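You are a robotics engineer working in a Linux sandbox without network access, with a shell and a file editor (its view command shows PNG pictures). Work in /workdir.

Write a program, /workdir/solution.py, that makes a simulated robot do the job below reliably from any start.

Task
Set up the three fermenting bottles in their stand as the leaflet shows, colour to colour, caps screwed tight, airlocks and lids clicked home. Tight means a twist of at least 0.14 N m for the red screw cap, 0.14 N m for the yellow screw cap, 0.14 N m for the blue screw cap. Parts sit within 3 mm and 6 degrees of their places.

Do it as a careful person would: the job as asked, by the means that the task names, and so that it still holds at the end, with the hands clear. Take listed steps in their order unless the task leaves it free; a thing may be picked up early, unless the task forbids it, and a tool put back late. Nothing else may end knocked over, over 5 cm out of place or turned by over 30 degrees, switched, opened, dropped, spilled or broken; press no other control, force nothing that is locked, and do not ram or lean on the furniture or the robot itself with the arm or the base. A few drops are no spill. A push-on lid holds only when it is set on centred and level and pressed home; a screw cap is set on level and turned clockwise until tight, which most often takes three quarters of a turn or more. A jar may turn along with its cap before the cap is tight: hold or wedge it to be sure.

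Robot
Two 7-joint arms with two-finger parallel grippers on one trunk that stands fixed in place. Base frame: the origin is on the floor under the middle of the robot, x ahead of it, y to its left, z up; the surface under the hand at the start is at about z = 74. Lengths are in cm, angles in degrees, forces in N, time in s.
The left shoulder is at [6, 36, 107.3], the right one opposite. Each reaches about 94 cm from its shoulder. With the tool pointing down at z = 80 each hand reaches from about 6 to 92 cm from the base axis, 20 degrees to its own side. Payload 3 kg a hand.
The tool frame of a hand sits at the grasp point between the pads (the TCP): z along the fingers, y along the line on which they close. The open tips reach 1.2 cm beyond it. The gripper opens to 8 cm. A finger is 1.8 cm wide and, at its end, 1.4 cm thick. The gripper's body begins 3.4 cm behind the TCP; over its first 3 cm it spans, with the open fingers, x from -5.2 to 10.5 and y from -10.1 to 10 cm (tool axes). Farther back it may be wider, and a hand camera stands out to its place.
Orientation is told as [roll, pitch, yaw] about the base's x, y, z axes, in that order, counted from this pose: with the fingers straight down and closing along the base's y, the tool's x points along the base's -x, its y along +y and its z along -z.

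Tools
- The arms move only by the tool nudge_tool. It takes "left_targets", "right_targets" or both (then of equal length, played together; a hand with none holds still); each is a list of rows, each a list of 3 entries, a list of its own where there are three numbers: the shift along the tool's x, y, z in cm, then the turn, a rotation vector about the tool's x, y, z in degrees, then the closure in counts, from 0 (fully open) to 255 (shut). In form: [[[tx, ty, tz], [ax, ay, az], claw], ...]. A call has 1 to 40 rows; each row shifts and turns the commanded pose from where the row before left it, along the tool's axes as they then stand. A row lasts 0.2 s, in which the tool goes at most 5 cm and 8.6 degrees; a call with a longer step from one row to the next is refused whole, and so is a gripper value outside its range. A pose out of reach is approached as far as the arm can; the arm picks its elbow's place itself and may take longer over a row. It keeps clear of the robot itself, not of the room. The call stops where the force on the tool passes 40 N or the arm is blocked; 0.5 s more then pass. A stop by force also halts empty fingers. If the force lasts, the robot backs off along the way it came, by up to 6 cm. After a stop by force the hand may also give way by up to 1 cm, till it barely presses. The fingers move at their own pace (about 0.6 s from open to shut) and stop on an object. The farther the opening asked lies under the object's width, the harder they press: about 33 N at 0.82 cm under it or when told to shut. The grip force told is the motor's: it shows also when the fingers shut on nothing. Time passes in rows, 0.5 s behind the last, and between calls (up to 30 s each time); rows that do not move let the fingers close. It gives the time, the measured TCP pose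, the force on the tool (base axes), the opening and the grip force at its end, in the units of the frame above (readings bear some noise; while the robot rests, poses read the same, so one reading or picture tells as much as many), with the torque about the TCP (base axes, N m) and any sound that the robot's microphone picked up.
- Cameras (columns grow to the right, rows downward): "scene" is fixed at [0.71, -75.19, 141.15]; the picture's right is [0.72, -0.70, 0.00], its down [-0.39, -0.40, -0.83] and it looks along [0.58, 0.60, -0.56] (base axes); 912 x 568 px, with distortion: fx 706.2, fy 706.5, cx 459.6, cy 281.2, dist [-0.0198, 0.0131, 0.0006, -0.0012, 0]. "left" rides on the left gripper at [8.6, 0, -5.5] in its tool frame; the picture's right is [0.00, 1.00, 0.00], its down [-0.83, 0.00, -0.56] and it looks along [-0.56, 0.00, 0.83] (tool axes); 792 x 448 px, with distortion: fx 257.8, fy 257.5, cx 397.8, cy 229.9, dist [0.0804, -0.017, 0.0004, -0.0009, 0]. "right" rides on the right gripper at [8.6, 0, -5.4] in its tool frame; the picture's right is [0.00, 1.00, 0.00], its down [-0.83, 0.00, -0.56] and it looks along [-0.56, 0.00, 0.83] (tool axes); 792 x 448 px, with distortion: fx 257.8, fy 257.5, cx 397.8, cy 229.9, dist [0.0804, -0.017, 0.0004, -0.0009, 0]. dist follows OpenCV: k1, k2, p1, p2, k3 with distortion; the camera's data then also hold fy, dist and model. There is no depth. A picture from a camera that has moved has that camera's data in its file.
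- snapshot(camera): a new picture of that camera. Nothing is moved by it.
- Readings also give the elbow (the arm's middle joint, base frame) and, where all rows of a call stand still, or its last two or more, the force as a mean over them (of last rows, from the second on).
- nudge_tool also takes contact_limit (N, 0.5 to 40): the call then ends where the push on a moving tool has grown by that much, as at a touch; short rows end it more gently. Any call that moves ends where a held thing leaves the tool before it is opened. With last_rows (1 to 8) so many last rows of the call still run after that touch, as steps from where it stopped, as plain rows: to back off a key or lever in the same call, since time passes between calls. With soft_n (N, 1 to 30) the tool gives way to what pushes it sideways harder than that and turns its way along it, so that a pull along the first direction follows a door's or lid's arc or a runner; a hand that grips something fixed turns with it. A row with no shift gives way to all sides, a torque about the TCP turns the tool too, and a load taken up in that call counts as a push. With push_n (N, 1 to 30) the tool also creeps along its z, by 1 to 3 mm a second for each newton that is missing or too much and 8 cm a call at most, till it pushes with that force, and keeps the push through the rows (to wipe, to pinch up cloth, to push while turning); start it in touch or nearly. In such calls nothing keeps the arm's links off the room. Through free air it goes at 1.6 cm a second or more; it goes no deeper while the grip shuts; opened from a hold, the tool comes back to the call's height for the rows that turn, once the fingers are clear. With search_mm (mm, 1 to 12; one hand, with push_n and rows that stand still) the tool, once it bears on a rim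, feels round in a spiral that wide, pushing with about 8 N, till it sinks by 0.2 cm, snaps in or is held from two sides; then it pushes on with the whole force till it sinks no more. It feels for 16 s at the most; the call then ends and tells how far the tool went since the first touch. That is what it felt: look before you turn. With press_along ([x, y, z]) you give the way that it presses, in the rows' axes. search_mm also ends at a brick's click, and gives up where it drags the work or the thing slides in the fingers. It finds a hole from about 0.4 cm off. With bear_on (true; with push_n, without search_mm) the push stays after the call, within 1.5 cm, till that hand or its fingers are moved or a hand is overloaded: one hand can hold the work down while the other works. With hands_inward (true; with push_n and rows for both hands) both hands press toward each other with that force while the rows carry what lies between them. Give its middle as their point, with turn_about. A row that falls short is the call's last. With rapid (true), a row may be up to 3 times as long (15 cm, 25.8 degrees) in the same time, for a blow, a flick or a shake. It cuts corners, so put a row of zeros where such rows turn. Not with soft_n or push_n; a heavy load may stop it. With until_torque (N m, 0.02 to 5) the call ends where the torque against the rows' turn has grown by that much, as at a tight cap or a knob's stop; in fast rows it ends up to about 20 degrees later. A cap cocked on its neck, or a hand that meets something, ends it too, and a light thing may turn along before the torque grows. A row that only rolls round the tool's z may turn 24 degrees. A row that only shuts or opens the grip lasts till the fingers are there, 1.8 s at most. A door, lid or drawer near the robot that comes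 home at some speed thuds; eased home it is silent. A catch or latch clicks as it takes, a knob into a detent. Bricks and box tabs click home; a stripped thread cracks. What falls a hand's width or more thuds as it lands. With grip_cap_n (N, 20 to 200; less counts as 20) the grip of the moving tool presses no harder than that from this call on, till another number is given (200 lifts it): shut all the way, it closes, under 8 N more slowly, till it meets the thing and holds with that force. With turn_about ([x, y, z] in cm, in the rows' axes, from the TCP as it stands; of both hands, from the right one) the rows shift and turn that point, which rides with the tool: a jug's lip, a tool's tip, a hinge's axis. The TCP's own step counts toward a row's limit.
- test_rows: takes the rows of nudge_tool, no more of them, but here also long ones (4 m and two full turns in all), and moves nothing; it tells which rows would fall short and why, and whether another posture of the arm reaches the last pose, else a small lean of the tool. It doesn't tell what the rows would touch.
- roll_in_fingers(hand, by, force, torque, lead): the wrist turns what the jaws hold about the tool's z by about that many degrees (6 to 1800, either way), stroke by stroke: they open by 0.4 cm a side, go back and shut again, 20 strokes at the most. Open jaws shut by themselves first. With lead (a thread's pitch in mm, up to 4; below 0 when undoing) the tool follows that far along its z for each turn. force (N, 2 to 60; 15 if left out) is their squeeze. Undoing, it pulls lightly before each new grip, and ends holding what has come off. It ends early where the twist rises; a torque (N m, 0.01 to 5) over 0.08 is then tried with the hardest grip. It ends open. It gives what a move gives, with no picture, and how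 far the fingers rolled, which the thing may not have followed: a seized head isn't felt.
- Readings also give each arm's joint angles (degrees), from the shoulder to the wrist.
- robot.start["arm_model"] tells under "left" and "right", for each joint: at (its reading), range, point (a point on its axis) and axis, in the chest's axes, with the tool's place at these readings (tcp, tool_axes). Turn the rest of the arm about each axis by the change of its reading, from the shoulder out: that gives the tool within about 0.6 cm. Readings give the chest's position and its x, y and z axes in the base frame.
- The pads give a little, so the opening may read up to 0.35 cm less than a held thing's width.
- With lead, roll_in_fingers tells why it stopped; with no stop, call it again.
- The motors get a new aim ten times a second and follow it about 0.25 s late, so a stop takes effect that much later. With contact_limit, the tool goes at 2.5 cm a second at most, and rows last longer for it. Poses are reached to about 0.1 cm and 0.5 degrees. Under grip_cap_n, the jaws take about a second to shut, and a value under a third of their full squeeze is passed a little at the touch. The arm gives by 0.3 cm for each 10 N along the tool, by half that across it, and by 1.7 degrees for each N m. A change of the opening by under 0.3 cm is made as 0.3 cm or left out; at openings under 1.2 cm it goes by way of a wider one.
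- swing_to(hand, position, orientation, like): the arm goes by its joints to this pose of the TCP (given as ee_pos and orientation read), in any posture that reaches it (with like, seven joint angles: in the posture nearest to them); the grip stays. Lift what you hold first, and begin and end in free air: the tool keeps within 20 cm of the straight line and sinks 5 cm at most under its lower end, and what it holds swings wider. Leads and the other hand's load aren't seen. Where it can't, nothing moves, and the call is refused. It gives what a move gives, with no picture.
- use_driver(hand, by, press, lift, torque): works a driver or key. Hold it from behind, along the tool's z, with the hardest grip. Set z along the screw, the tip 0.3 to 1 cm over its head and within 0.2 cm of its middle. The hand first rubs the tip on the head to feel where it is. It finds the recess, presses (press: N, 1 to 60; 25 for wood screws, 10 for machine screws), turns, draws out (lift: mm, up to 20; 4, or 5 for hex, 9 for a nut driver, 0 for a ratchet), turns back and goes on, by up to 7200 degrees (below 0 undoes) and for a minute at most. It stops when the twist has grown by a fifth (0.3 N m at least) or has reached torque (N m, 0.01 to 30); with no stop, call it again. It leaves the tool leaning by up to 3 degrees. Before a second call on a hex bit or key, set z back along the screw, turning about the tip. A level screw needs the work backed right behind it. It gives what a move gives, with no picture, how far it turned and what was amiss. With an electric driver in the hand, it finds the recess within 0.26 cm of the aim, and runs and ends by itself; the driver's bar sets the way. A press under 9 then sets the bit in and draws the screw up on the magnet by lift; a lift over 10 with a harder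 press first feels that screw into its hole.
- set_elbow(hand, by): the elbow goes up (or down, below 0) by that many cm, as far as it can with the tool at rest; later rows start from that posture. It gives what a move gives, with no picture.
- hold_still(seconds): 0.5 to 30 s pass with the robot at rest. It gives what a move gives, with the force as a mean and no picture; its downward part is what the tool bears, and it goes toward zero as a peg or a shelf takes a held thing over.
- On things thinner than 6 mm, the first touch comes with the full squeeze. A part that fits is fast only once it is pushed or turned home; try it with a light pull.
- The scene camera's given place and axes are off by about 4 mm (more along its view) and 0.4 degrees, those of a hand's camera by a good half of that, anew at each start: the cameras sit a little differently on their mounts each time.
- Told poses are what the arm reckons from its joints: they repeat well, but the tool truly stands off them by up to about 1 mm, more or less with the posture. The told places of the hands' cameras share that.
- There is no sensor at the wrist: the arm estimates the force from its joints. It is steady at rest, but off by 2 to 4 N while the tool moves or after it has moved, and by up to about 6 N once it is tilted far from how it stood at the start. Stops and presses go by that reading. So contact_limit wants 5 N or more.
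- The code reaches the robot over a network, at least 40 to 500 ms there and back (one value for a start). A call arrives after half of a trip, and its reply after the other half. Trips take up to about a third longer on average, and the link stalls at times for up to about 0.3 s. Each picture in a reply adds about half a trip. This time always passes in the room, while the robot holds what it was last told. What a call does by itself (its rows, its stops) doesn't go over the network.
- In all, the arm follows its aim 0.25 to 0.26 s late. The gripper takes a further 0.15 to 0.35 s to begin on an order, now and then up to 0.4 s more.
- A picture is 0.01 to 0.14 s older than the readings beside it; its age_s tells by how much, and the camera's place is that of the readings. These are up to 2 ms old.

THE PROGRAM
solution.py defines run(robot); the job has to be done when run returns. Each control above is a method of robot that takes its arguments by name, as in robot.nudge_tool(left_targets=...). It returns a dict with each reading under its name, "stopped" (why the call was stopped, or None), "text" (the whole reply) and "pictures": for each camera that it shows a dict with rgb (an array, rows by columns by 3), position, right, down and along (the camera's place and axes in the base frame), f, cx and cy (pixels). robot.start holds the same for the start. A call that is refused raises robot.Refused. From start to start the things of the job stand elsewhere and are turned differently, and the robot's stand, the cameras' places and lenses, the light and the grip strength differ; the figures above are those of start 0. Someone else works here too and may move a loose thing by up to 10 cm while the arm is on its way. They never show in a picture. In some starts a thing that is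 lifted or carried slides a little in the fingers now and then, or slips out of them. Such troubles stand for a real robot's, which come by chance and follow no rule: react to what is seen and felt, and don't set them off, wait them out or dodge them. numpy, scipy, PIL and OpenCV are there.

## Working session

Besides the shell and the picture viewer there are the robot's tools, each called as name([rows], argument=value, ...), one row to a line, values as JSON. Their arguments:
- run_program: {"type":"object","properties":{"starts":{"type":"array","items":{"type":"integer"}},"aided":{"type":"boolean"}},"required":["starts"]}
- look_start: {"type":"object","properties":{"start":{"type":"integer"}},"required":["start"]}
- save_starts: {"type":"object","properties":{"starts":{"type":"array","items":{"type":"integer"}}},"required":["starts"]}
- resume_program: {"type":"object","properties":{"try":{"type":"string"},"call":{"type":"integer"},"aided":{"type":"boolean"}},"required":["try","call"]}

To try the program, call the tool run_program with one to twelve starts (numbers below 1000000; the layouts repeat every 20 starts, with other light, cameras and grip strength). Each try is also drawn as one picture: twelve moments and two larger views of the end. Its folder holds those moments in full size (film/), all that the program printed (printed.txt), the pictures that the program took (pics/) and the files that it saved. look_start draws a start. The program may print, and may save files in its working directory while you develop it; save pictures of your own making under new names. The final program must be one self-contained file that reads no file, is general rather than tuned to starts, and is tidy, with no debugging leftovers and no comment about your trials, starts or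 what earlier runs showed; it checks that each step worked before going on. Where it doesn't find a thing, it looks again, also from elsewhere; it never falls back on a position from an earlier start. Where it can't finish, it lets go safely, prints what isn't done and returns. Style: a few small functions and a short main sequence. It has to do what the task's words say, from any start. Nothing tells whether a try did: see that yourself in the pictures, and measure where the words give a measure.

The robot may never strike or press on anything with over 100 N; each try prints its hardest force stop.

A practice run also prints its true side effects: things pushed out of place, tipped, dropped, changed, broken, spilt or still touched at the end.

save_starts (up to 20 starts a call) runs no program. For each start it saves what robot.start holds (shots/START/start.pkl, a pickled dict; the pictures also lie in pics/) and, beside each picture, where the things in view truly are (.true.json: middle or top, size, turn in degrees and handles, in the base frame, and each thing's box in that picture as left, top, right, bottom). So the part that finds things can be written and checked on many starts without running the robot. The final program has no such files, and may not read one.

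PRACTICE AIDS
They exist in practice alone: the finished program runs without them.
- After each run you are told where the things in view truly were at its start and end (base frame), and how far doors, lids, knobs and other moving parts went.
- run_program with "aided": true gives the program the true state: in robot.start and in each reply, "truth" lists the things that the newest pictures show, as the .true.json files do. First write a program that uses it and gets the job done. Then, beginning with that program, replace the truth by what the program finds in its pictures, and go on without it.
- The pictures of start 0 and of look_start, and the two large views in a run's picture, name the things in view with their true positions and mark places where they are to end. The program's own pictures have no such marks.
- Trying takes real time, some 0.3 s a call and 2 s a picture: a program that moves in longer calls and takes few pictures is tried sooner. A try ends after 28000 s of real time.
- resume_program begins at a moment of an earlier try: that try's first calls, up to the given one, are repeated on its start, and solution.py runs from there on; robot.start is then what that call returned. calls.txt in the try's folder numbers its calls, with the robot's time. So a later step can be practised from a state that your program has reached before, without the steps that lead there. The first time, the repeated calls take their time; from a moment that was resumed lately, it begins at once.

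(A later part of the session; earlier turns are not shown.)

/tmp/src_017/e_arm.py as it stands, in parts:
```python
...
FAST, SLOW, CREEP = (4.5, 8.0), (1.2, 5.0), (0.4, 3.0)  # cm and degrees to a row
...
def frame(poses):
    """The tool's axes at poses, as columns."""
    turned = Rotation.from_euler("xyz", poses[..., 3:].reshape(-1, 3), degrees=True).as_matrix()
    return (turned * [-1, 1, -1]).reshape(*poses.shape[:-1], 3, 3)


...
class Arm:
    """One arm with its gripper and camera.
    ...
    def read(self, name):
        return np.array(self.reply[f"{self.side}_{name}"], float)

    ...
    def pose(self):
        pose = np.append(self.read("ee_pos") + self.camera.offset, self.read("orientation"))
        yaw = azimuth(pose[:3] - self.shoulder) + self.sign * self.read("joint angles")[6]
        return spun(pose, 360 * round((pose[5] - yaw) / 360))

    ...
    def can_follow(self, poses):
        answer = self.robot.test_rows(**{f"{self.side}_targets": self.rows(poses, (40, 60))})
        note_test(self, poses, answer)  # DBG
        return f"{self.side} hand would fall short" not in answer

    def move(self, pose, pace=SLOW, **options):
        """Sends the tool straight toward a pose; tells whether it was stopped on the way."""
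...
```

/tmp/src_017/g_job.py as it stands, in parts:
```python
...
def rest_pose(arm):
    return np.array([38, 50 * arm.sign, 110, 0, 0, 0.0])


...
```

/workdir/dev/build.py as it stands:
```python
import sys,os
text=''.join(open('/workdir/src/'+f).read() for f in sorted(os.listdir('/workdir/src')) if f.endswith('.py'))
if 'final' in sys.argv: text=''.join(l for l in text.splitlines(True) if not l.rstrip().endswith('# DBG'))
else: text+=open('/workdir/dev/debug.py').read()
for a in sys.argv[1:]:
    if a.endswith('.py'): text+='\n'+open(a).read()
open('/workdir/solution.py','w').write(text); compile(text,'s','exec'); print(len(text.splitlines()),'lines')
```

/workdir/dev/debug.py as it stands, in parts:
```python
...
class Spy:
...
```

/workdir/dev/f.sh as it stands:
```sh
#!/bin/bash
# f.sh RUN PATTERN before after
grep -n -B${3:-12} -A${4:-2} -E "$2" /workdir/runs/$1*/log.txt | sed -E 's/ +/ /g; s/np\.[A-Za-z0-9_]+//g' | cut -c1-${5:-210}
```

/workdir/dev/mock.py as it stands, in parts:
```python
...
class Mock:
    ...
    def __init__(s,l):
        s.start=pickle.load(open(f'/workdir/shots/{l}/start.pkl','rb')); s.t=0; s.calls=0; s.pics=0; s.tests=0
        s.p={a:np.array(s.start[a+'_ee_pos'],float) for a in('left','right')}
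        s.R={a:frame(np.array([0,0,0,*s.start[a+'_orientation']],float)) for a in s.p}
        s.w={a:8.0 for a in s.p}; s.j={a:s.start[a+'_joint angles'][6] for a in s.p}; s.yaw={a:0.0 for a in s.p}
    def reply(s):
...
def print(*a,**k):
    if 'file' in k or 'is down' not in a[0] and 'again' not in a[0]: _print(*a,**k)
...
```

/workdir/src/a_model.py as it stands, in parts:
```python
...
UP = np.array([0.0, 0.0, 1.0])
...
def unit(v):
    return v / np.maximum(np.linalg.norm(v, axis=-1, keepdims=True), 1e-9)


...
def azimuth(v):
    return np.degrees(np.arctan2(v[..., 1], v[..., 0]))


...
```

```bash
cd /workdir && dev/f.sh 017_start61 "did not get where" 8 14 300 | head -60; echo; grep -h "   test" runs/017*/log.txt | sed -E 's/ +/ /g' | cut -c1-200 | awk '!s[$0]++' | head -50
```

```text
718- #607 996.1 l [ 38.03 50.04 110.04 0.2 0. -0.3 ] miss [0. 0.08 0.04] F [ 0.3 -1.3 1. ] w 8.0 
719- #608 998.0 r [ 57.11 3.8 94.35 -0.4 -78.3 0.3 ] miss [ 0.07 -0.09 0.03] F [-0.8 0.5 -3.3] w 2.92 true-est [-0.06 -0.09 -0.18] tilt 0 yaw 180.0
720- picture 100
721- test right [ 51.38 24.47 78.05 0. 11.77 150. ] row 3, 4, 5 (row 3: joint 3, 6, 7 at its end (1 is at the shoulder); short by 5.1 cm and 41.0 degrees; another posture of the arm 
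722- test right [ 51.38 24.47 78.05 0. 11.77 150. ] row 3, 4, 5 (row 3: joint 3, 6, 7 at its end (1 is at the shoulder); short by 5.1 cm and 41.0 degrees; another posture of the arm 
723- test right [ 51.38 24.47 78.05 0. 11.77 150. ] row 3, 4, 5 (row 3: joint 3, 6, 7 at its end (1 is at the shoulder); short by 5.1 cm and 41.0 degrees; another posture of the arm 
724- #615 1005.5 r [ 50.05 3.79 103.99 -0.4 -78.3 0.4 ] miss [ 0.05 -0.07 -0.01] F [-0.9 1.2 -2.3] w 2.92 true-est [-0.1 -0.08 -0.12] tilt 0 yaw 180.0
725- #616 1008.4 r [ 49.94 12.33 103.91 -0.3 -41.3 62.3 ] miss [ -0.06 -12.14 -0.09] F [ 0.6 -1.4 -1.5] w 2.92 true-est [ 0.04 -0.1 -0.06] tilt 37 yaw -118.0
726:FAILED2 the right arm did not get where it was sent
727- picture 101
728- #618 1009.4 l [ 38.08 50.07 110.01 0.2 0. -0.3 ] miss [0.05 0.11 0.01] F [-0.6 -0.8 -0.3] w 8.0 
729- picture 102
730- test right [ 51.38 24.47 75.55 0. 11.77 150. ] row 2, 3, 4, 5 (row 2: joint 6, 7 at its end (1 is at the shoulder); short by 6.1 cm and 50.0 degrees; another posture of the arm 
731- test right [ 51.23 28.1 75.55 0. 11.77 180. ] row 2, 3, 4, 5, 6 (row 2: joint 6, 7 at its end (1 is at the shoulder); short by 5.2 cm and 42.0 degrees; another posture of the a
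732- test right [ 51.28 27.7 75.55 0. 11.77 210. ] row 2, 3, 4, 5, 6 (row 2: joint 6, 7 at its end (1 is at the shoulder); short by 5.1 cm and 51.0 degrees; another posture of the a
733- test right [ 52.62 23.53 75.55 0. 11.77 -30. ] row 2, 3, 4, 5 (row 2: joint 6, 7 at its end (1 is at the shoulder); short by 5.7 cm and 52.0 degrees; another posture of the arm 
734- test right [ 51.53 31.38 75.55 0. 11.77 240. ] row 2, 3, 4, 5, 6, 7 (row 2: joint 6, 7 at its end (1 is at the shoulder); short by 4.7 cm and 45.0 degrees; another posture of th
735- test right [ 51.7 24.72 75.55 0. 11.77 120. ] row 2, 3, 4, 5 (row 2: joint 6, 7 at its end (1 is at the shoulder); short by 6.2 cm and 39.0 degrees; another posture of the arm 
736- test right [ 51.38 28.47 75.55 0. 11.77 150. ] row 2, 3, 4, 5 (row 2: joint 6, 7 at its end (1 is at the shoulder); short by 8.0 cm and 50.0 degrees; another posture of the arm 
737-FAILED2 there is no room for the yellow airlock
738- picture 103
739- #628 1014.8 l [ 38.08 50.07 110.01 0.2 0. -0.3 ] miss [0.05 0.11 0.01] F [-0.5 -0.8 -0.3] w 8.0 
740- picture 104

 test right [63.6 8.39 93.25 0. 0. 80. ] row 2, 3, 4 (row 2: joint 1 at its end (1 is at the shoulder); short by 3.4 cm and 0.0 degrees; another posture of the arm reaches
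 test right [63.6 8.39 93.25 0. 0. 90. ] row 2, 3, 4 (row 2: joint 1 at its end (1 is at the shoulder); short by 3.4 cm and 4.0 degrees; another posture of the arm reaches
 test right [ 63.6 8.39 93.25 0. 0. 100. ] row 2, 3, 4 (row 2: joint 1 at its end (1 is at the shoulder); short by 3.4 cm and 9.0 degrees; another posture of the arm reaches
 test right [ 63.6 8.39 93.25 0. 0. 110. ] row 2, 3, 4 (row 2: joint 1 at its end (1 is at the shoulder); short by 3.4 cm and 13.0 degrees; another posture of the arm reache
 test right [63.6 8.39 93.25 0. 0. 50. ] row 2, 3, 4 (row 2: joint 1 at its end (1 is at the shoulder); short by 3.4 cm and 14.0 degrees; another posture of the arm reache
 test right [63.6 8.39 93.25 0. 0. 40. ] row 2, 3, 4 (row 2: joint 1 at its end (1 is at the shoulder); short by 3.4 cm and 18.0 degrees; another posture of the arm reache
 test right [ 63.6 8.39 93.25 0. 0. 150. ] row 3, 4, 5 (row 3: joint 1 at its end (1 is at the shoulder); short by 3.4 cm and 31.0 degrees; another posture of the arm reache
 test right [ 63.58 8.27 93.24 0. -12. 80. ] row 3 (row 3: joint 1 at its end (1 is at the shoulder); short by 0.6 cm and 0.0 degrees; another posture of the arm reaches the l
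 test right [ 76.17 -55.54 83.19 0. -12. 30. ] row 1 (row 1: joint 1 at its end (1 is at the shoulder); short by 2.2 cm and 0.0 degrees; another posture of the arm reaches the l
 test right [ 76.17 -55.54 83.19 0. -12. 30. ] row 1 (row 1: joint 1 at its end (1 is at the shoulder); short by 7.2 cm and 0.0 degrees; another posture of the arm reaches the l
 test right [ 63.58 8.27 98.28 0. -11.9 80. ] row 3, 4 (row 3: joint 1 at its end (1 is at the shoulder); short by 1.7 cm and 1.0 degrees; another posture of the arm reaches th
 test right [ 63.58 8.27 98.28 0. -11.9 80. ] row 3, 4 (row 3: joint 1 at its end (1 is at the shoulder); short by 1.8 cm and 1.0 degrees; another posture of the arm reaches th
 test right [63.61 8.43 93.32 0. 0.2 80. ] row 2, 3, 4 (row 2: joint 1 at its end (1 is at the shoulder); short by 3.1 cm and 5.0 degrees; another posture of the arm reaches
 test right [63.6 8.43 93.32 0. 0.2 90. ] row 2, 3, 4 (row 2: joint 1 at its end (1 is at the shoulder); short by 3.1 cm and 7.0 degrees; another posture of the arm reaches
 test right [ 63.6 8.43 93.32 0. 0.2 100. ] row 2, 3, 4 (row 2: joint 1 at its end (1 is at the shoulder); short by 3.1 cm and 9.0 degrees; another posture of the arm reaches
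 test right [ 63.59 8.43 93.32 0. 0.2 110. ] row 2, 3, 4 (row 2: joint 1 at its end (1 is at the shoulder); short by 3.1 cm and 11.0 degrees; another posture of the arm reache
 test right [63.63 8.42 93.32 0. 0.2 50. ] row 2, 3, 4 (row 2: joint 1 at its end (1 is at the shoulder); short by 3.1 cm and 0.0 degrees; another posture of the arm reaches
 test right [63.63 8.42 93.32 0. 0.2 40. ] row 2, 3, 4 (row 2: joint 1 at its end (1 is at the shoulder); short by 3.1 cm and 2.0 degrees; another posture of the arm reaches
 test right [63.64 8.41 93.32 0. 0.2 30. ] row 2, 3, 4 (row 2: joint 1 at its end (1 is at the shoulder); short by 3.1 cm and 4.0 degrees; another posture of the arm reaches
 test right [66.29 0.85 96.85 0. -0. 80. ] row 2 (row 2: joint 1 at its end (1 is at the shoulder); short by 0.3 cm and 0.0 degrees; another posture of the arm reaches the l
 test right [66.29 0.85 96.85 0. -0. 80. ] row 2, 3 (row 2: joint 1 at its end (1 is at the shoulder); short by 1.4 cm and 2.0 degrees; another posture of the arm reaches th
 test right [63.6 8.39 93.15 0. 0. 80. ] row 2, 3, 4 (row 2: joint 1 at its end (1 is at the shoulder); short by 3.4 cm and 0.0 degrees; another posture of the arm reaches
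 test right [63.6 8.39 93.15 0. 0. 90. ] row 2, 3, 4 (row 2: joint 1 at its end (1 is at the shoulder); short by 3.4 cm and 5.0 degrees; another posture of the arm reaches
 test right [ 63.6 8.39 93.15 0. 0. 100. ] row 2, 3, 4 (row 2: joint 1 at its end (1 is at the shoulder); short by 3.4 cm and 9.0 degrees; another posture of the arm reaches
 test right [ 63.6 8.39 93.15 0. 0. 120. ] row 2, 3, 4 (row 2: joint 1 at its end (1 is at the shoulder); short by 3.4 cm and 18.0 degrees; another posture of the arm reache
 test right [ 63.6 8.39 93.15 0. 0. 130. ] row 2, 3, 4 (row 2: joint 1 at its end (1 is at the shoulder); short by 3.4 cm and 23.0 degrees; another posture of the arm reache
 test right [ 63.6 8.39 93.15 0. 0. 150. ] row 3, 4, 5 (row 3: joint 1 at its end (1 is at the shoulder); short by 3.4 cm and 31.0 degrees; another posture of the arm reache
 test right [ 63.6 8.39 93.15 0. 0. 160. ] row 3, 4, 5 (row 3: joint 1 at its end (1 is at the shoulder); short by 3.4 cm and 36.0 degrees; another posture of the arm reache
 test right [ 63.59 8.5 93.16 0. 12. 100. ] row 2, 3, 4 (row 2: joint 1 at its end (1 is at the shoulder); short by 5.0 cm and 15.0 degrees; another posture of the arm reache
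 test right [ 63.57 8.49 93.16 0. 12. 110. ] row 2, 3, 4 (row 2: joint 1 at its end (1 is at the shoulder); short by 4.9 cm and 21.0 degrees; another posture of the arm reache
 test right [63.6 8.5 93.16 0. 12. 90. ] row 2, 3, 4 (row 2: joint 1 at its end (1 is at the shoulder); short by 5.1 cm and 11.0 degrees; another posture of the arm reache
 test right [ 63.52 8.46 93.16 0. 12. 140. ] row 2, 3, 4, 5 (row 2: joint 1 at its end (1 is at the shoulder); short by 1.0 cm and 8.0 degrees; another posture of the arm reac
 test right [ 63.51 8.45 93.16 0. 12. 150. ] row 2, 3, 4, 5 (row 2: joint 1 at its end (1 is at the shoulder); short by 1.0 cm and 8.0 degrees; another posture of the arm reac
 test right [63.64 8.49 93.16 0. 12. 70. ] row 2, 3, 4 (row 2: joint 1 at its end (1 is at the shoulder); short by 5.2 cm and 11.0 degrees; another posture of the arm reache
 test right [ 63.69 8.34 93.16 0. 12. -30. ] row 2, 3, 4, 5 (row 2: joint 1 at its end (1 is at the shoulder); short by 1.3 cm and 17.0 degrees; another posture of the arm rea
 test right [ 63.68 8.33 93.16 0. -12. 140. ] row 3, 4, 5 (row 3: joint 1 at its end (1 is at the shoulder); short by 1.9 cm and 15.0 degrees; another posture of the arm reache
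 test right [ 63.69 8.34 93.16 0. -12. 150. ] row 3, 4, 5 (row 3: joint 1 at its end (1 is at the shoulder); short by 2.3 cm and 21.0 degrees; another posture of the arm reache
 test right [ 63.67 8.31 93.16 0. -12. 130. ] row 2, 3, 4 (row 2: joint 1 at its end (1 is at the shoulder); short by 1.5 cm and 9.0 degrees; another posture of the arm reaches
 test right [ 63.5 8.41 93.16 0. -12. -10. ] row 3, 4, 5 (row 3: joint 1 at its end (1 is at the shoulder); short by 1.4 cm and 15.0 degrees; another posture of the arm reache
 test right [ 63.52 8.46 93.16 0. -12. -40. ] row 4, 5, 6 (row 4: joint 1 at its end (1 is at the shoulder); short by 2.3 cm and 33.0 degrees; another posture of the arm reache
 test right [ 63.5 8.39 93.16 0. -12. 0. ] row 3, 4, 5 (row 3: joint 1 at its end (1 is at the shoulder); short by 0.9 cm and 8.0 degrees; another posture of the arm reaches
 test right [ 63.71 8.38 93.16 0. -12. 170. ] row 3, 4, 5 (row 3: joint 1 at its end (1 is at the shoulder); short by 2.9 cm and 34.0 degrees; another posture of the arm reache
 test right [ 63.52 8.54 93.24 0. 20. 120. ] row 2, 3, 4 (row 2: joint 1 at its end (1 is at the shoulder); short by 5.4 cm and 31.0 degrees; another posture of the arm reache
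 test right [ 63.49 8.52 93.24 0. 20. 130. ] row 2, 3, 4 (row 2: joint 1 at its end (1 is at the shoulder); short by 5.3 cm and 37.0 degrees; another posture of the arm reache
 test right [ 63.47 8.5 93.24 0. 20. 140. ] row 2, 3, 4, 5 (row 2: joint 1 at its end (1 is at the shoulder); short by 1.6 cm and 12.0 degrees; another posture of the arm rea
 test right [ 63.44 8.45 93.24 0. 20. 160. ] row 2, 3, 4, 5 (row 2: joint 1 at its end (1 is at the shoulder); short by 1.4 cm and 14.0 degrees; another posture of the arm rea
 test right [ 63.44 8.42 93.24 0. 20. 170. ] row 2, 3, 4, 5 (row 2: joint 1 at its end (1 is at the shoulder); short by 1.3 cm and 15.0 degrees; another posture of the arm rea
 test right [ 63.75 8.31 93.24 0. 20. -30. ] row 2, 3, 4, 5 (row 2: joint 1 at its end (1 is at the shoulder); short by 1.8 cm and 27.0 degrees; another posture of the arm rea
 test right [ 63.73 8.28 93.24 0. 20. -40. ] row 2, 3, 4, 5, 6 (row 2: joint 1 at its end (1 is at the shoulder); short by 0.7 cm and 8.0 degrees; another posture of the arm r
 test right [ 63.45 8.57 93.28 0. 28. 130. ] row 2, 3, 4 (row 2: joint 1 at its end (1 is at the shoulder); short by 5.7 cm and 41.0 degrees; another posture of the arm reache
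```

```bash
cd /workdir && cat > dev/ik.py <<'E'
def linkage(shoulder, poses):
    axes = frame(poses); z = axes[..., 2]
    flange = poses[..., :3] - 20.7 * z - shoulder
    u = unit(np.cross(z, np.cross(flange * [1, 1, 0] - 30 * UP, z)))
    for _ in range(4):
        wrist = flange - 8.8 * u
        reach, out = np.linalg.norm(wrist, axis=-1), unit(wrist * [1, 1, 0])
        slope = (np.arccos(np.clip((reach ** 2 + 476) / (78.6 * reach), -1, 1)) - np.arcsin(wrist[..., 2] / reach) + 0.21)[..., None]
        f = np.cos(slope) * out - np.sin(slope) * UP
        u = unit(np.cross(z, np.cross(f, z)))
    side = np.cross(UP, out); down = np.cross(side, f)
    j5 = np.degrees(np.arctan2((z * side).sum(-1), (z * down).sum(-1)))
    j6 = np.degrees(np.arccos(np.clip((f * z).sum(-1), -1, 1)))
    j7 = np.degrees(np.arctan2(-(u * axes[..., 1]).sum(-1), -(u * axes[..., 0]).sum(-1)))
    return reach, j5, j6, j7, wrist + shoulder, f
E
cat > dev/x3.py <<'E'
exec(open('/workdir/dev/ik.py').read()) if False else None
E
cat dev/ik.py > dev/x3.py; cat >> dev/x3.py <<'E'
def run(robot):
    robot = Spy(robot)
    arms = [Arm(robot, side) for side in ("left", "right")]
    homes = {a.side: a.read("joint angles") for a in arms}
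    def rep(a, tag=''):
        m = linkage(a.shoulder, a.pose)
        print(tag, a.side[0], a.pose.round(), 'J', a.read("joint angles").round(), 'model', np.round(m[:4]), 'az', azimuth(m[4] - a.shoulder).round(), 'elbow', a.read('elbow').round())
    def go(a, *p):
        p = np.array(p, float); ok = a.can_follow([p])
        a.move(p, FAST); miss = np.abs(a.pose - p).max(); rep(a, f'{ok} miss {miss:.0f}'); a.aim = a.pose if miss > 1 else a.aim
    def reset(a):
        t = STATE['time']
        try:
            a.reply = robot.swing_to(hand=a.side, position=rest_pose(a)[:3].tolist(), orientation=[0, 0, 0], like=homes[a.side].tolist()); a.aim = a.pose; rep(a, f"swing {STATE['time']-t:.1f}")
        except robot.Refused as e: print('refused', e)
    for a in arms: rep(a); go(a, *rest_pose(a))
    l, r = arms
    for a in (r, l):
        s = -a.sign
        for rnd in range(2):
            for p in [(60,-20,104,0,0,40),(63,8,104,0,0,80),(60,-50,104,0,0,-20),(50,-30,100,0,0,100),(55,-10,100,0,0,100),(55,-10,100,0,0,-100),(45,5,104,0,0,30),(58,-40,104,0,0,0)]:
                go(a, p[0], s*p[1], p[2], 0, p[4], s*p[5])
            go(a, *rest_pose(a))
        reset(a)
        for p0, p1 in [((0,12,20),(0,-78,0)), ((0,12,20),(0,-78,60)), ((0,12,20),(0,-78,-40)), ((0,-12,113),(0,78,180)), ((0,-12,113),(0,78,130)), ((0,-12,-60),(0,78,-120)), ((0,-12,0),(0,78,90)), ((0,12,100),(0,-78,100))]:
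            go(a, 50, -38*s, 106, 0, p0[1], s*p0[2]); go(a, 50, -12*s, 106, 0, p1[1], s*p1[2]); go(a, 57, -12*s, 97, 0, p1[1], s*p1[2]); go(a, 50, -12*s, 106, 0, p1[1], s*p1[2])
            go(a, 50, -38*s, 106, 0, 0, 0); reset(a)
E
python dev/build.py dev/x3.py; grep -h -B1 "^HOVER .* airlock" runs/017*/log.txt | grep "#" | sed -E 's/ +/ /g' | cut -c1-70 | awk '!s[$3 $7 $8 $9 $10]++' | head -60
```

```text
1327 lines
 #466 832.5 r [ 66.26 0.82 94.24 -0.1 -69.9 20. ] miss [ 0.02 -0.02 0.
 #495 879.2 r [ 63.56 8.39 94.25 0.4 78.2 140.2 ] miss [-0.06 0.01 -0.
 #500 885.1 r [ 63.27 8.33 94.22 -0.1 78.2 140. ] miss [-0.1 -0.04 -0.
 #505 890.9 r [ 63.33 8.32 94.11 -0.3 78.2 139.8 ] miss [-0.05 0.02 -0
 #510 896.7 r [ 63.22 8.46 94.18 -0.4 78.2 139.7 ] miss [-0.02 0. -0.0
 #515 902.6 r [ 63.52 8.21 94.17 -0.4 78.2 139.7 ] miss [-0. -0. 0.01]
 #520 908.3 r [ 63.33 8.13 94.23 -0.2 78.2 140. ] miss [ 0.01 -0.02 0.
 #575 1010.5 l [ 63.42 8.53 94.49 0.5 -70.3 -70.6 ] miss [-0.13 -0.01 
 #607 1066.0 r [ 68.92 -6.81 94.44 0.3 -62.4 69.9 ] miss [-0. 0.02 0.1
 #592 982.7 r [ 57.1 3.93 94.39 0.6 -78.3 -0.4 ] miss [ 0.03 -0.06 0.0
 #450 808.4 r [ 60.96 3.65 94.37 0.3 -77.7 89.7 ] miss [ 0.02 -0.04 0.
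 #455 814.4 r [ 60.91 3.61 94.29 -0.2 -77.8 90.2 ] miss [-0. -0.02 -0.
 #507 902.6 r [ 68.98 3.56 94.4 0.1 -70.5 100. ] miss [0.01 0.02 0.04]
 #538 944.6 r [ 52.86 3.51 94.27 -0.6 -77.6 50.6 ] miss [-0.03 0. 0. ]
 #447 755.8 r [ 54.63 -7.4 94.27 -0.1 -78. 119.9 ] miss [-0. 0.09 -0.0
 #499 854.5 l [ 61.31 -3.14 94.4 1.1 -78.2 -100.8 ] miss [-0.05 -0.1 0
 #504 860.9 l [ 61.36 -3.04 94.56 -1.3 -78.4 -98.9 ] miss [ 0.02 -0.04
 #509 866.0 l [ 61.3 -3.06 94.58 -1.3 -78.3 -98.9 ] miss [-0.01 -0.07 
 #514 871.1 l [ 61.35 -3.2 94.57 1.1 -78.4 -100.8 ] miss [-0. -0.04 -0
 #519 876.1 l [ 61.36 -2.81 94.48 0.1 -78.1 -100.3 ] miss [ 0.01 -0.05
 #574 970.8 r [ 47.95 -11.96 94.28 -0.7 -70.1 70.8 ] miss [ 0.06 0. -0
 #452 766.3 r [ 40.03 -15.13 94.16 -0.1 -78.3 40.1 ] miss [-0.03 -0.03
 #540 907.2 r [ 43.73 -22.11 94.37 -1.2 -78.1 71.2 ] miss [-0.05 0.06 
 #591 1002.7 l [ 36.51 -7.92 94.39 0.4 -69.9 -100.2 ] miss [ 0.04 -0.1
 #507 953.6 l [ 56.93 -15.97 94.28 0.1 -69.7 -0.1 ] miss [ 0.02 0. -0.
 #561 1063.2 l [ 56.98 -7.97 94.23 0.7 -78.1 -91. ] miss [ 0.03 -0.03 
 #614 1172.0 r [ 56.99 -24.02 94.37 -0.9 -77.9 60.9 ] miss [ 0.02 -0.0
 #449 758.8 r [ 61.31 -9.88 94.28 -0.2 -62.2 10.2 ] miss [ 0.02 -0.07 
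 #478 798.1 r [ 61.32 -1.52 94.27 0.2 70.1 120.2 ] miss [-0.06 0.1 0.0
 #530 890.9 l [ 61.67 -17.73 94.22 0.1 78.2 -150. ] miss [ 0.11 0.03 -
 #674 1168.0 r [ 46.32 -12.41 94.3 0.8 78. 51. ] miss [-0.04 -0.06 -0.
 #764 1319.7 l [ 39.91 -7.51 94.4 -0.3 -70. -89.6 ] miss [ 0.08 -0.01 
 #724 1391.8 l [ 57.19 -11.82 94.28 0. -70. -0.2 ] miss [-0.05 -0.06 0
 #755 1440.6 r [ 56.73 -3.73 94.38 -0.3 -78. -29.8 ] miss [0.03 0.01 0
 #760 1446.5 r [ 56.49 -3.56 94.45 -0.2 -78. -29.9 ] miss [-0.01 -0.02
 #917 1704.4 r [ 57.81 -19.76 94.23 -0.2 -78.3 59.9 ] miss [-0.04 0.04
 #514 966.9 r [ 46.65 -20.21 94.27 0.9 78. 180.8 ] miss [ 0.08 0. -0.0
 #519 972.8 r [ 46.69 -20.41 94.3 -0.3 77.6 179.6 ] miss [-0.02 -0.03 
 #524 978.7 r [ 46.72 -20.41 94.28 -0.3 77.6 179.6 ] miss [-0. -0.03 -
 #553 1026.3 r [ 46.67 -12.18 94.49 0.5 -78.1 -30.2 ] miss [-0.01 0.01
 #631 1153.9 r [ 46.45 -28.28 94.27 -0.2 -78. 60.4 ] miss [-0.06 -0.02
```

run_program(starts=[0])

```text
start 0: the program ran to its end; ended at 461 s after 254 calls; force stops 0; side effects: none; picture: runs/020_start0/film.png
truly, at the start (base frame, cm): bottle stand middle [66.2, 0.9, 75.5], turned -70.0 degrees; red brew bottle middle [44.9, 14.0, 80.3], turned 51.0 degrees; red neck ring middle [47.0, 23.5, 74.5], turned 170.0 degrees; airlock bell middle [72.8, -16.5, 75.5], turned -71.0 degrees; yellow brew bottle middle [71.7, 24.7, 80.3], turned -84.0 degrees; yellow neck ring middle [87.0, 22.8, 74.5], turned 130.0 degrees; airlock bell middle [53.2, -8.2, 75.5], turned 114.0 degrees; blue brew bottle middle [80.4, 36.4, 80.3], turned 73.0 degrees; blue neck ring middle [62.5, 34.3, 74.5], turned -2.0 degrees; airlock bell middle [76.1, -55.4, 75.5], turned -166.0 degrees; red screw cap middle [57.9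, 22.5, 75.1], turned -71.0 degrees; red airlock middle [60.1, -54.8, 75.5], turned -18.0 degrees; red vented lid middle [50.5, -43.3, 75.0], turned 80.0 degrees; yellow screw cap middle [48.0, -2.6, 75.1], turned -46.0 degrees; yellow airlock middle [57.4, -32.2, 75.5], turned -10.0 degrees; yellow vented lid middle [80.2, -37.4, 75.0], turned -150.0 degrees
truly, at the end (base frame, cm): bottle stand middle [66.2, 0.9, 75.5], turned -70.0 degrees; red brew bottle middle [44.9, 14.0, 80.3], turned 51.0 degrees; red neck ring middle [47.0, 23.5, 74.5], turned 170.0 degrees; airlock bell middle [72.8, -16.5, 75.5], turned -71.0 degrees; yellow brew bottle middle [71.7, 24.7, 80.3], turned -84.0 degrees; yellow neck ring middle [87.0, 22.8, 74.5], turned 130.0 degrees; airlock bell middle [53.2, -8.2, 75.5], turned 114.0 degrees; blue brew bottle middle [80.4, 36.4, 80.3], turned 73.0 degrees; blue neck ring middle [62.5, 34.3, 74.5], turned -2.0 degrees; airlock bell middle [76.1, -55.4, 75.5], turned -166.0 degrees; red screw cap middle [57.9, 22.5, 75.1], turned -71.0 degrees; red airlock middle [60.1, -54.8, 75.5], turned -18.0 degrees; red vented lid middle [50.5, -43.3, 75.0], turned 80.0 degrees; yellow screw cap middle [48.0, -2.6, 75.1], turned -46.0 degrees; yellow airlock middle [57.4, -32.2, 75.5], turned -10.0 degrees; yellow vented lid middle [80.2, -37.4, 75.0], turned -150.0 degrees
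.]
True miss 0 l [ 50.  12. 106.   0.  78. 120.] J [ 10. -15.   8. 153. 122.  51.  37.] model [  33. -122.   49.   36.] az -19.0 elbow [  5.  35. 140.]
True miss 0 l [ 57.  12.  97.   0.  78. 120.] J [  8.   8.   6. 140. 124.  57.  26.] model [  40. -124.   58.   26.] az -14.0 elbow [ 18.  33. 137.]
True miss 0 l [ 50.  12. 106.   0.  78. 120.] J [ 10. -15.   9. 153. 122.  51.  37.] model [  33. -122.   49.   36.] az -19.0 elbow [  5.  35. 140.]
True miss 0 l [ 50.  38. 106.   0.   0.  -0.] J [  0. -18.  -3. 139.  -1.  58.  -2.] model [40.  0. 58. -3.] az 3.0 elbow [  4.  36. 140.]
swing 1.6 l [ 38.  50. 110.  -0.  -0.   0.] J [ -4. -39. -17. 149. -12.  69. -13.] model [ 35.  -0.  68. -24.] az 24.0 elbow [ -8.  37. 137.]
True miss 0 l [ 50.  38. 106.   0. -12.  -0.] J [  5. -24.  -8. 148.  -4.  44.   0.] model [36. -0. 44. -3.] az 2.0 elbow [  1.  38. 140.]
True miss 0 l [ 50.  12. 106.  -0.  78. -90.] J [ 38.  27.  12.  98. -51. 122. -36.] model [ 58.  48. 119. -39.] az -48.0 elbow [ 22.  21. 132.]
True miss 0 l [ 57.  12.  97.  -0.  78. -90.] J [ 37.  42.   9.  86. -55. 117. -36.] model [ 63.  51. 114. -39.] az -43.0 elbow [ 27.  19. 125.]
True miss 1 l [ 50.  12. 106.  -0.  78. -91.] J [ 38.  27.  12.  98. -51. 122. -37.] model [ 58.  48. 119. -39.] az -48.0 elbow [ 22.  21. 132.]
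True miss 0 l [ 50.  38. 106.   0.   0.   0.] J [  6. -18.  -8. 140.  -3.  58.  -0.] model [40.  0. 58. -2.] az 2.0 elbow [  4.  37. 140.]
swing 1.6 l [ 38.  50. 110.   0.  -0.   0.] J [ -4. -39. -17. 149. -11.  69. -13.] model [ 35.   0.  68. -23.] az 24.0 elbow [ -8.  37. 137.]
True miss 0 l [  50.   38.  106.   -0.   12. -100.] J [ 22. -20. -19. 141. -21.  58. -86.] model [ 39.  14.  57. -91.] az -1.0 elbow [  4.  40. 140.]
True miss 1 l [  50.   12.  106.   -1.  -78. -100.] J [  46.    2.  -40.  135.   79.   85. -136.] model [  43.  -78.   84. -136.] az -6.0 elbow [ 15.  34. 139.]
True miss 0 l [  57.   12.   97.    0.  -78. -100.] J [  41.   27.  -39.  121.   89.   97. -144.] model [  49.  -79.   84. -143.] az -5.0 elbow [ 25.  27. 133.]
True miss 0 l [  50.   12.  106.   -0.  -78. -100.] J [  47.    2.  -41.  135.   80.   85. -137.] model [  42.  -79.   84. -136.] az -6.0 elbow [ 15.  34. 139.]
True miss 0 l [ 50.  38. 106.   0.   0.  -0.] J [-13. -18.  10. 140.   4.  58.  -5.] model [40.  0. 58. -3.] az 3.0 elbow [  4.  34. 140.]
swing 1.9 l [ 38.  50. 110.  -0.  -0.  -0.] J [ -4. -39. -17. 149. -11.  69. -14.] model [ 35.  -0.  68. -24.] az 24.0 elbow [ -8.  38. 137.]
```

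```bash
cd /workdir && sed -E 's/ +/ /g; s/\. / /g; s/\.\]/]/g; s/\[ /[/g' runs/020_start0/printed.txt | sed -n 1,105p | cut -c1-150
```

```text
 l [48 25 101 0 0 0] J [8 -14 7 144 2 50 13] model [38 0 50 14] az -14.0 elbow [6 35 140]
True miss 0 l [38 50 110 -0 -0 0] J [-8 -38 -14 149 -9 69 -15] model [35 -0 68 -24] az 24.0 elbow [-8 36 137]
 r [58 -14 102 0 0 0] J [18 5 5 120 -0 55 23] model [50 0 55 -23] az 23.0 elbow [16 -32 138]
True miss 0 r [38 -50 110 0 -0 0] J [-3 -40 -18 149 -12 69 -13] model [35 0 68 24] az -24.0 elbow [-8 -38 137]
True miss 0 r [60 -20 104 -0 0 40] J [20 4 -4 118 0 58 -24] model [51 -0 58 23] az 16.0 elbow [16 -33 138]
True miss 0 r [63 8 104 0 0 80] J [33 33 6 76 -4 71 -40] model [66 -0 71 42] az 38.0 elbow [26 -22 129]
True miss 0 r [60 -50 104 0 0 -20] J [5 4 -20 119 2 58 4] model [50 0 58 -5] az -14.0 elbow [16 -38 138]
True miss 0 r [50 -30 100 0 -0 100] J [23 -12 -15 143 -4 49 -89] model [38 0 49 92] az 8.0 elbow [8 -38 140]
True miss 0 r [55 -10 100 0 -0 100] J [32 6 -4 122 1 52 -73] model [49 0 52 72] az 28.0 elbow [16 -30 138]
True miss 0 r [55 -10 100 -0 0 -100] J [105 45 -88 119 50 70 95] model [49 0 52 -128] az 28.0 elbow [8 -12 129]
True miss 0 r [45 5 104 -0 0 30] J [120 21 -79 116 23 62 0] model [51 -0 58 -16] az 47.0 elbow [7 -21 136]
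True miss 0 r [58 -40 104 0 0 0] J [112 5 -117 126 5 57 -9] model [47 -0 57 5] az -4.0 elbow [13 -34 139]
True miss 0 r [38 -50 110 0 -0 0] J [117 45 -147 148 24 73 -45] model [35 0 68 24] az -24.0 elbow [2 -18 134]
True miss 0 r [60 -20 104 -0 0 40] J [88 17 -76 117 18 60 -37] model [51 -0 58 23] az 16.0 elbow [14 -25 137]
True miss 0 r [63 8 104 -0 -0 80] J [69 42 -46 74 30 76 -57] model [66 -0 71 42] az 38.0 elbow [21 -15 127]
True miss 0 r [60 -50 104 0 0 -20] J [63 24 -84 118 27 63 -13] model [50 0 58 -6] az -15.0 elbow [19 -28 136]
True miss 0 r [50 -30 100 -0 0 100] J [129 23 -122 143 24 52 -111] model [38 0 48 92] az 8.0 elbow [6 -25 138]
True miss 0 r [55 -10 100 -0 0 100] J [98 18 -73 121 22 55 -87] model [49 -0 52 72] az 28.0 elbow [12 -23 137]
True miss 0 r [55 -10 100 -0 0 -100] J [104 57 -93 117 59 78 90] model [49 0 52 -128] az 28.0 elbow [7 -9 125]
True miss 0 r [45 5 104 -0 0 30] J [123 35 -87 114 38 69 -10] model [51 -0 58 -16] az 46.0 elbow [3 -16 133]
True miss 0 r [58 -40 104 0 -0 -0] J [89 21 -98 125 24 60 -22] model [47 0 56 4] az -4.0 elbow [14 -26 137]
True miss 0 r [38 -50 110 0 -0 -0] J [112 47 -143 147 27 75 -48] model [35 0 68 23] az -23.0 elbow [4 -17 134]
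swing 5.5 r [38 -50 110 0 0 -0] J [-11 -38 -11 149 -7 68 -17] model [35 0 68 24] az -24.0 elbow [-7 -35 137]
True miss 0 r [50 -38 106 -0 12 20] J [1 -11 -1 131 -5 72 -18] model [45 -5 72 19] az -1.0 elbow [8 -36 140]
True miss 1 r [50 -12 106 0 -78 -1] J [-51 -61 92 162 17 -32 55] model [33 -126 47 -146] az 37.0 elbow [-5 -9 123]
False miss 7 r [51 -12 104 -2 -78 2] J [-54 -73 89 160 -4 -32 79] model [34 -128 48 -148] az 36.0 elbow [-5 -7 117]
True miss 1 r [50 -12 106 1 -78 -1] J [-51 -71 86 162 -5 -32 77] model [33 -126 46 -146] az 37.0 elbow [-6 -8 118]
True miss 0 r [50 -38 106 0 0 0] J [18 -19 -20 139 -7 59 3] model [40 0 58 3] az -3.0 elbow [4 -40 140]
swing 2.0 r [38 -50 110 -0 -0 0] J [-11 -38 -11 149 -7 68 -17] model [35 -0 68 24] az -24.0 elbow [-7 -35 137]
True miss 0 r [50 -38 106 0 12 20] J [1 -11 -2 131 -5 72 -19] model [45 -4 72 19] az -1.0 elbow [8 -36 140]
True miss 1 r [50 -12 106 1 -78 59] J [109 -85 -78 159 35 -30 -109] model [33 122 49 144] az 19.0 elbow [24 -63 112]
True miss 1 r [57 -12 97 1 -78 60] J [114 -90 -95 148 20 -23 -111] model [40 124 58 154] az 14.0 elbow [26 -62 107]
True miss 1 r [50 -12 106 1 -78 59] J [108 -82 -80 160 29 -28 -103] model [33 122 49 144] az 19.0 elbow [23 -63 113]
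True miss 0 r [50 -38 106 -0 0 0] J [-20 -18 16 139 6 59 -8] model [40 -0 58 3] az -2.0 elbow [5 -33 140]
swing 1.9 r [38 -50 110 0 -0 0] J [-11 -38 -11 149 -7 68 -17] model [35 0 68 24] az -24.0 elbow [-7 -35 137]
True miss 0 r [50 -38 106 0 12 20] J [0 -11 -2 131 -5 72 -19] model [44 -5 72 19] az -1.0 elbow [8 -36 140]
True miss 1 r [50 -12 106 -1 -78 -39] J [-44 -72 87 143 -11 33 95] model [42 -81 82 -136] az 51.0 elbow [-10 -9 118]
True miss 1 r [57 -12 97 1 -78 -41] J [-61 -77 100 134 -9 25 102] model [46 -88 77 -144] az 44.0 elbow [-2 -5 113]
True miss 1 r [50 -12 106 -1 -78 -39] J [-44 -72 87 144 -11 32 94] model [42 -81 81 -136] az 51.0 elbow [-10 -9 118]
True miss 0 r [50 -38 106 0 -0 0] J [-4 -18 2 140 1 58 -3] model [40 0 58 3] az -3.0 elbow [4 -36 140]
swing 1.7 r [38 -50 110 0 -0 0] J [-13 -38 -10 150 -6 68 -18] model [35 0 68 24] az -24.0 elbow [-7 -34 137]
True miss 0 r [50 -38 106 0 -12 113] J [24 -16 -29 135 3 65 -118] model [43 11 66 125] az -6.0 elbow [6 -40 140]
True miss 1 r [50 -12 106 -1 78 179] J [19 -16 17 152 -125 43 -31] model [33 -126 46 34] az 37.0 elbow [4 -34 140]
True miss 1 r [57 -12 97 1 78 181] J [17 6 16 143 -139 54 -22] model [39 -138 52 21] az 33.0 elbow [16 -31 138]
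True miss 1 r [50 -12 106 1 78 181] J [19 -16 18 152 -126 43 -31] model [33 -126 46 34] az 37.0 elbow [4 -34 140]
True miss 0 r [50 -38 106 0 -0 -0] J [-2 -18 -1 140 0 58 -2] model [40 0 58 2] az -3.0 elbow [4 -36 140]
swing 1.7 r [38 -50 110 0 -0 0] J [-11 -38 -11 149 -7 68 -17] model [35 0 68 24] az -24.0 elbow [-7 -35 137]
True miss 0 r [50 -38 106 -0 -12 113] J [26 -17 -31 136 2 64 -117] model [42 11 66 125] az -7.0 elbow [6 -41 140]
True miss 1 r [50 -12 106 -0 78 129] J [34 6 18 130 -74 91 -43] model [45 -73 90 44] az 52.0 elbow [14 -28 138]
True miss 0 r [57 -12 97 0 78 130] J [32 23 14 120 -82 88 -37] model [49 -78 84 38] az 45.0 elbow [22 -24 133]
True miss 1 r [50 -12 106 1 78 131] J [34 5 18 130 -74 91 -43] model [45 -73 89 44] az 52.0 elbow [14 -28 138]
True miss 0 r [50 -38 106 0 0 -0] J [4 -18 -6 139 -2 58 -1] model [40 -0 58 2] az -3.0 elbow [4 -37 140]
swing 1.6 r [38 -50 110 0 -0 -0] J [-11 -38 -11 149 -7 68 -17] model [35 0 68 24] az -24.0 elbow [-7 -35 137]
True miss 0 r [50 -38 106 -0 -12 -60] J [-19 -22 19 144 -4 51 62] model [38 -13 52 -69] az 1.0 elbow [3 -32 140]
True miss 1 r [50 -12 106 -1 78 -121] J [3 -16 16 153 123 52 38] model [33 123 49 -36] az 19.0 elbow [5 -34 140]
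True miss 0 r [57 -12 97 -0 78 -120] J [0 8 14 140 124 56 25] model [40 124 58 -26] az 14.0 elbow [18 -34 137]
True miss 1 r [50 -12 106 -1 78 -121] J [3 -16 16 153 123 53 38] model [33 122 49 -36] az 19.0 elbow [5 -34 140]
True miss 0 r [50 -38 106 0 0 0] J [-6 -18 3 140 1 58 -4] model [40 0 58 3] az -3.0 elbow [4 -35 140]
swing 1.6 r [38 -50 110 0 0 -0] J [-11 -38 -11 149 -7 69 -17] model [35 -0 68 23] az -24.0 elbow [-7 -35 137]
True miss 0 r [50 -38 106 -0 -12 0] J [-2 -24 -1 148 0 44 -3] model [36 1 44 3] az -3.0 elbow [1 -36 140]
True miss 0 r [50 -12 106 0 78 90] J [32 27 19 98 -53 124 -35] model [58 -48 119 39] az 48.0 elbow [23 -22 132]
True miss 0 r [57 -12 97 0 78 90] J [32 43 16 86 -58 119 -35] model [62 -51 113 39] az 43.0 elbow [28 -20 125]
True miss 1 r [50 -12 106 0 78 91] J [33 27 19 98 -53 123 -35] model [58 -48 119 39] az 48.0 elbow [23 -22 132]
True miss 0 r [50 -38 106 0 0 0] J [-1 -18 -2 139 -1 58 -2] model [40 -0 58 3] az -3.0 elbow [4 -36 140]
swing 1.6 r [38 -50 110 0 0 0] J [-11 -38 -11 149 -7 69 -17] model [35 0 68 24] az -24.0 elbow [-7 -35 137]
True miss 0 r [50 -38 106 0 12 100] J [14 -19 -12 141 -19 58 -88] model [39 -14 57 91] az 1.0 elbow [4 -38 140]
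True miss 0 r [50 -12 106 0 -78 100] J [32 2 -26 135 79 85 -136] model [43 79 84 136] az 6.0 elbow [15 -35 139]
True miss 1 r [57 -12 97 1 -78 99] J [30 24 -26 120 85 92 -143] model [49 79 83 142] az 5.0 elbow [25 -29 133]
True miss 1 r [50 -12 106 1 -78 99] J [33 2 -27 135 79 84 -136] model [43 79 84 136] az 6.0 elbow [15 -35 139]
True miss 0 r [50 -38 106 0 -0 0] J [-19 -18 16 140 6 58 -8] model [40 0 58 3] az -3.0 elbow [4 -33 140]
swing 1.8 r [38 -50 110 -0 -0 0] J [-11 -38 -11 149 -7 68 -17] model [35 -0 68 24] az -24.0 elbow [-7 -35 137]
True miss 0 l [60 20 104 0 0 -40] J [14 4 2 118 -0 58 -23] model [50 0 58 -23] az -16.0 elbow [16 33 138]
True miss 0 l [63 -8 104 0 0 -80] J [28 34 13 76 -8 72 -38] model [66 0 71 -42] az -38.0 elbow [27 23 129]
True miss 0 l [60 50 104 0 0 20] J [-2 4 -13 119 1 58 5] model [50 0 58 6] az 14.0 elbow [16 38 138]
True miss 0 l [50 30 100 -0 0 -100] J [13 -12 -5 144 -2 49 -91] model [38 0 49 -92] az -8.0 elbow [8 36 140]
True miss 0 l [55 10 100 -0 0 -100] J [22 6 6 122 -1 52 -71] model [49 1 52 -71] az -28.0 elbow [16 31 138]
True miss 0 l [55 10 100 0 0 100] J [105 46 -88 119 50 69 95] model [49 -0 52 128] az -28.0 elbow [8 12 129]
True miss 0 l [45 -5 104 0 0 -30] J [119 20 -78 116 22 62 1] model [51 0 59 17] az -46.0 elbow [7 21 136]
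True miss 0 l [58 40 104 0 -0 0] J [112 5 -117 126 6 56 -9] model [47 -0 56 -4] az 4.0 elbow [13 34 139]
True miss 0 l [38 50 110 0 0 0] J [117 45 -147 148 24 73 -45] model [35 0 68 -23] az 23.0 elbow [2 19 135]
True miss 0 l [60 20 104 0 0 -40] J [87 16 -74 117 18 60 -36] model [51 0 58 -23] az -17.0 elbow [15 26 137]
True miss 0 l [63 -8 104 -0 0 -80] J [68 42 -46 73 29 77 -57] model [66 0 72 -42] az -38.0 elbow [21 15 127]
True miss 0 l [60 50 104 0 0 20] J [63 23 -83 117 26 62 -13] model [50 0 58 6] az 14.0 elbow [19 28 136]
True miss 0 l [50 30 100 0 0 -100] J [128 23 -121 142 24 53 -111] model [38 0 49 -92] az -8.0 elbow [6 25 138]
True miss 0 l [55 10 100 -0 0 -100] J [97 18 -72 121 21 55 -87] model [49 0 52 -72] az -28.0 elbow [12 23 137]
True miss 0 l [55 10 100 0 0 100] J [104 56 -92 117 58 77 90] model [49 -0 52 128] az -28.0 elbow [8 9 125]
True miss 0 l [45 -5 104 0 -0 -30] J [123 34 -87 115 37 68 -9] model [51 0 58 16] az -46.0 elbow [3 16 133]
True miss 0 l [58 40 104 0 0 -0] J [90 20 -98 125 23 60 -21] model [47 0 57 -4] az 4.0 elbow [14 26 137]
True miss 0 l [38 50 110 0 0 -0] J [113 47 -143 147 27 75 -48] model [35 0 68 -24] az 23.0 elbow [3 17 134]
swing 5.1 l [38 50 110 0 0 0] J [-4 -39 -17 149 -12 69 -13] model [35 0 68 -23] az 24.0 elbow [-8 38 137]
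True miss 0 l [50 38 106 0 12 -20] J [9 -12 -10 131 -6 71 -18] model [44 4 71 -19] az 1.0 elbow [8 37 140]
True miss 1 l [50 12 106 -1 -78 1] J [-50 -60 92 162 17 -32 54] model [33 126 47 146] az -37.0 elbow [-5 9 123]
False miss 8 l [51 12 104 0 -78 -0] J [-54 -69 91 160 3 -33 71] model [34 128 48 148] az -36.0 elbow [-5 7 119]
True miss 0 l [50 12 106 0 -78 -0] J [-50 -67 88 162 2 -31 69] model [33 126 47 145] az -37.0 elbow [-6 8 120]
True miss 0 l [50 38 106 -0 0 0] J [11 -18 -13 140 -5 58 1] model [40 -0 58 -3] az 3.0 elbow [4 38 140]
swing 1.8 l [38 50 110 -0 -0 0] J [-4 -39 -17 149 -12 69 -13] model [35 -0 68 -24] az 24.0 elbow [-8 38 137]
True miss 0 l [50 38 106 0 12 -20] J [9 -11 -10 131 -6 72 -18] model [44 5 71 -19] az 1.0 elbow [8 37 140]
True miss 0 l [50 12 106 0 -78 -60] J [107 -76 -82 161 18 -27 -91] model [33 -122 49 -144] az -19.0 elbow [23 63 116]
True miss 1 l [57 12 97 1 -78 -61] J [114 -86 -98 148 8 -22 -99] model [40 -124 58 -154] az -14.0 elbow [26 62 108]
True miss 0 l [50 12 106 0 -78 -60] J [107 -76 -83 161 18 -27 -91] model [33 -122 49 -144] az -19.0 elbow [23 63 116]
True miss 0 l [50 38 106 0 0 -0] J [-16 -18 13 139 4 58 -6] model [40 0 58 -2] az 2.0 elbow [4 34 140]
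swing 2.0 l [38 50 110 -0 -0 -0] J [-4 -39 -17 149 -11 69 -14] model [35 -0 68 -24] az 24.0 elbow [-8 38 137]
True miss 0 l [50 38 106 0 12 -20] J [9 -11 -9 131 -6 72 -18] model [45 5 72 -19] az 1.0 elbow [8 37 140]
True miss 0 l [50 12 106 0 -78 40] J [-44 -66 86 143 -23 34 103] model [42 81 82 136] az -51.0 elbow [-9 10 121]
True miss 0 l [57 12 97 0 -78 40] J [-62 -78 100 134 -8 26 101] model [46 88 77 144] az -44.0 elbow [-2 5 113]
```

View /workdir/runs/020_start0/film.png

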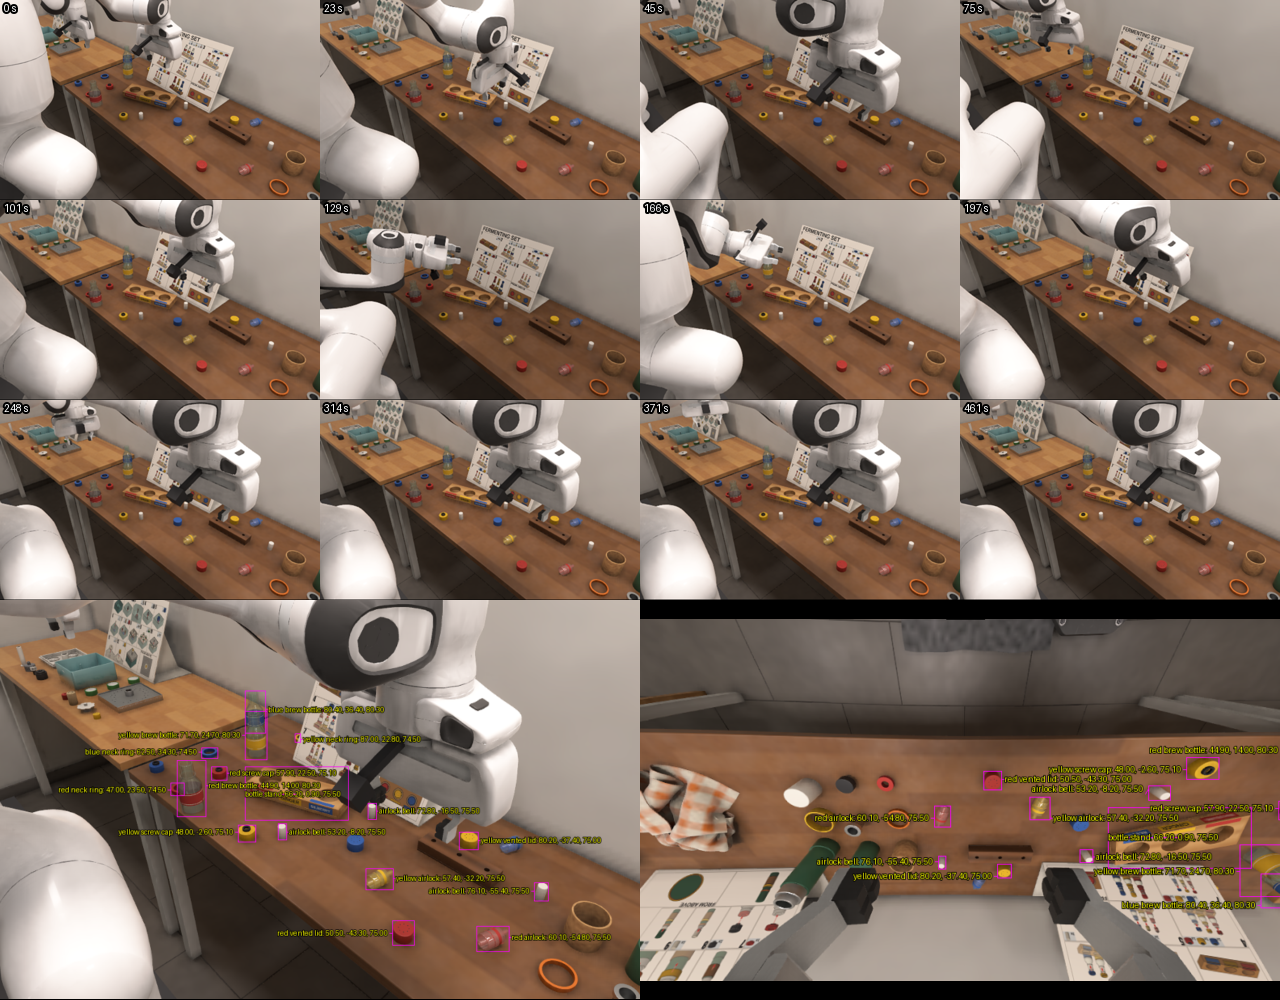

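```bash
cd /workdir && ls runs/020_start0/film; dev/f.sh 017_start65 "did not get where" 2 0 330 | head -30
```

```text
00_0s.png
01_23s.png
02_45s.png
03_75s.png
04_101s.png
05_129s.png
06_166s.png
07_197s.png
08_248s.png
09_314s.png
10_371s.png
11_461s.png
845- #729 1202.4 r [ 37.99 -23.42 104.02 0.2 -26. 30. ] miss [0.07 0.04 0.02] F [2. 1. 1.] w 4.38 {'hardest press of base, trunk or arm so far': '42 N'} 
846- #730 1204.9 r [ 37.92 -23.48 97.76 0.2 -26. 30.1 ] miss [ 0. -0.02 16.09] F [1.8 2.4 1.4] w 4.38 {'hardest press of base, trunk or arm so far': '42 N'} 
847:FAILED the right arm did not get where it was sent
```

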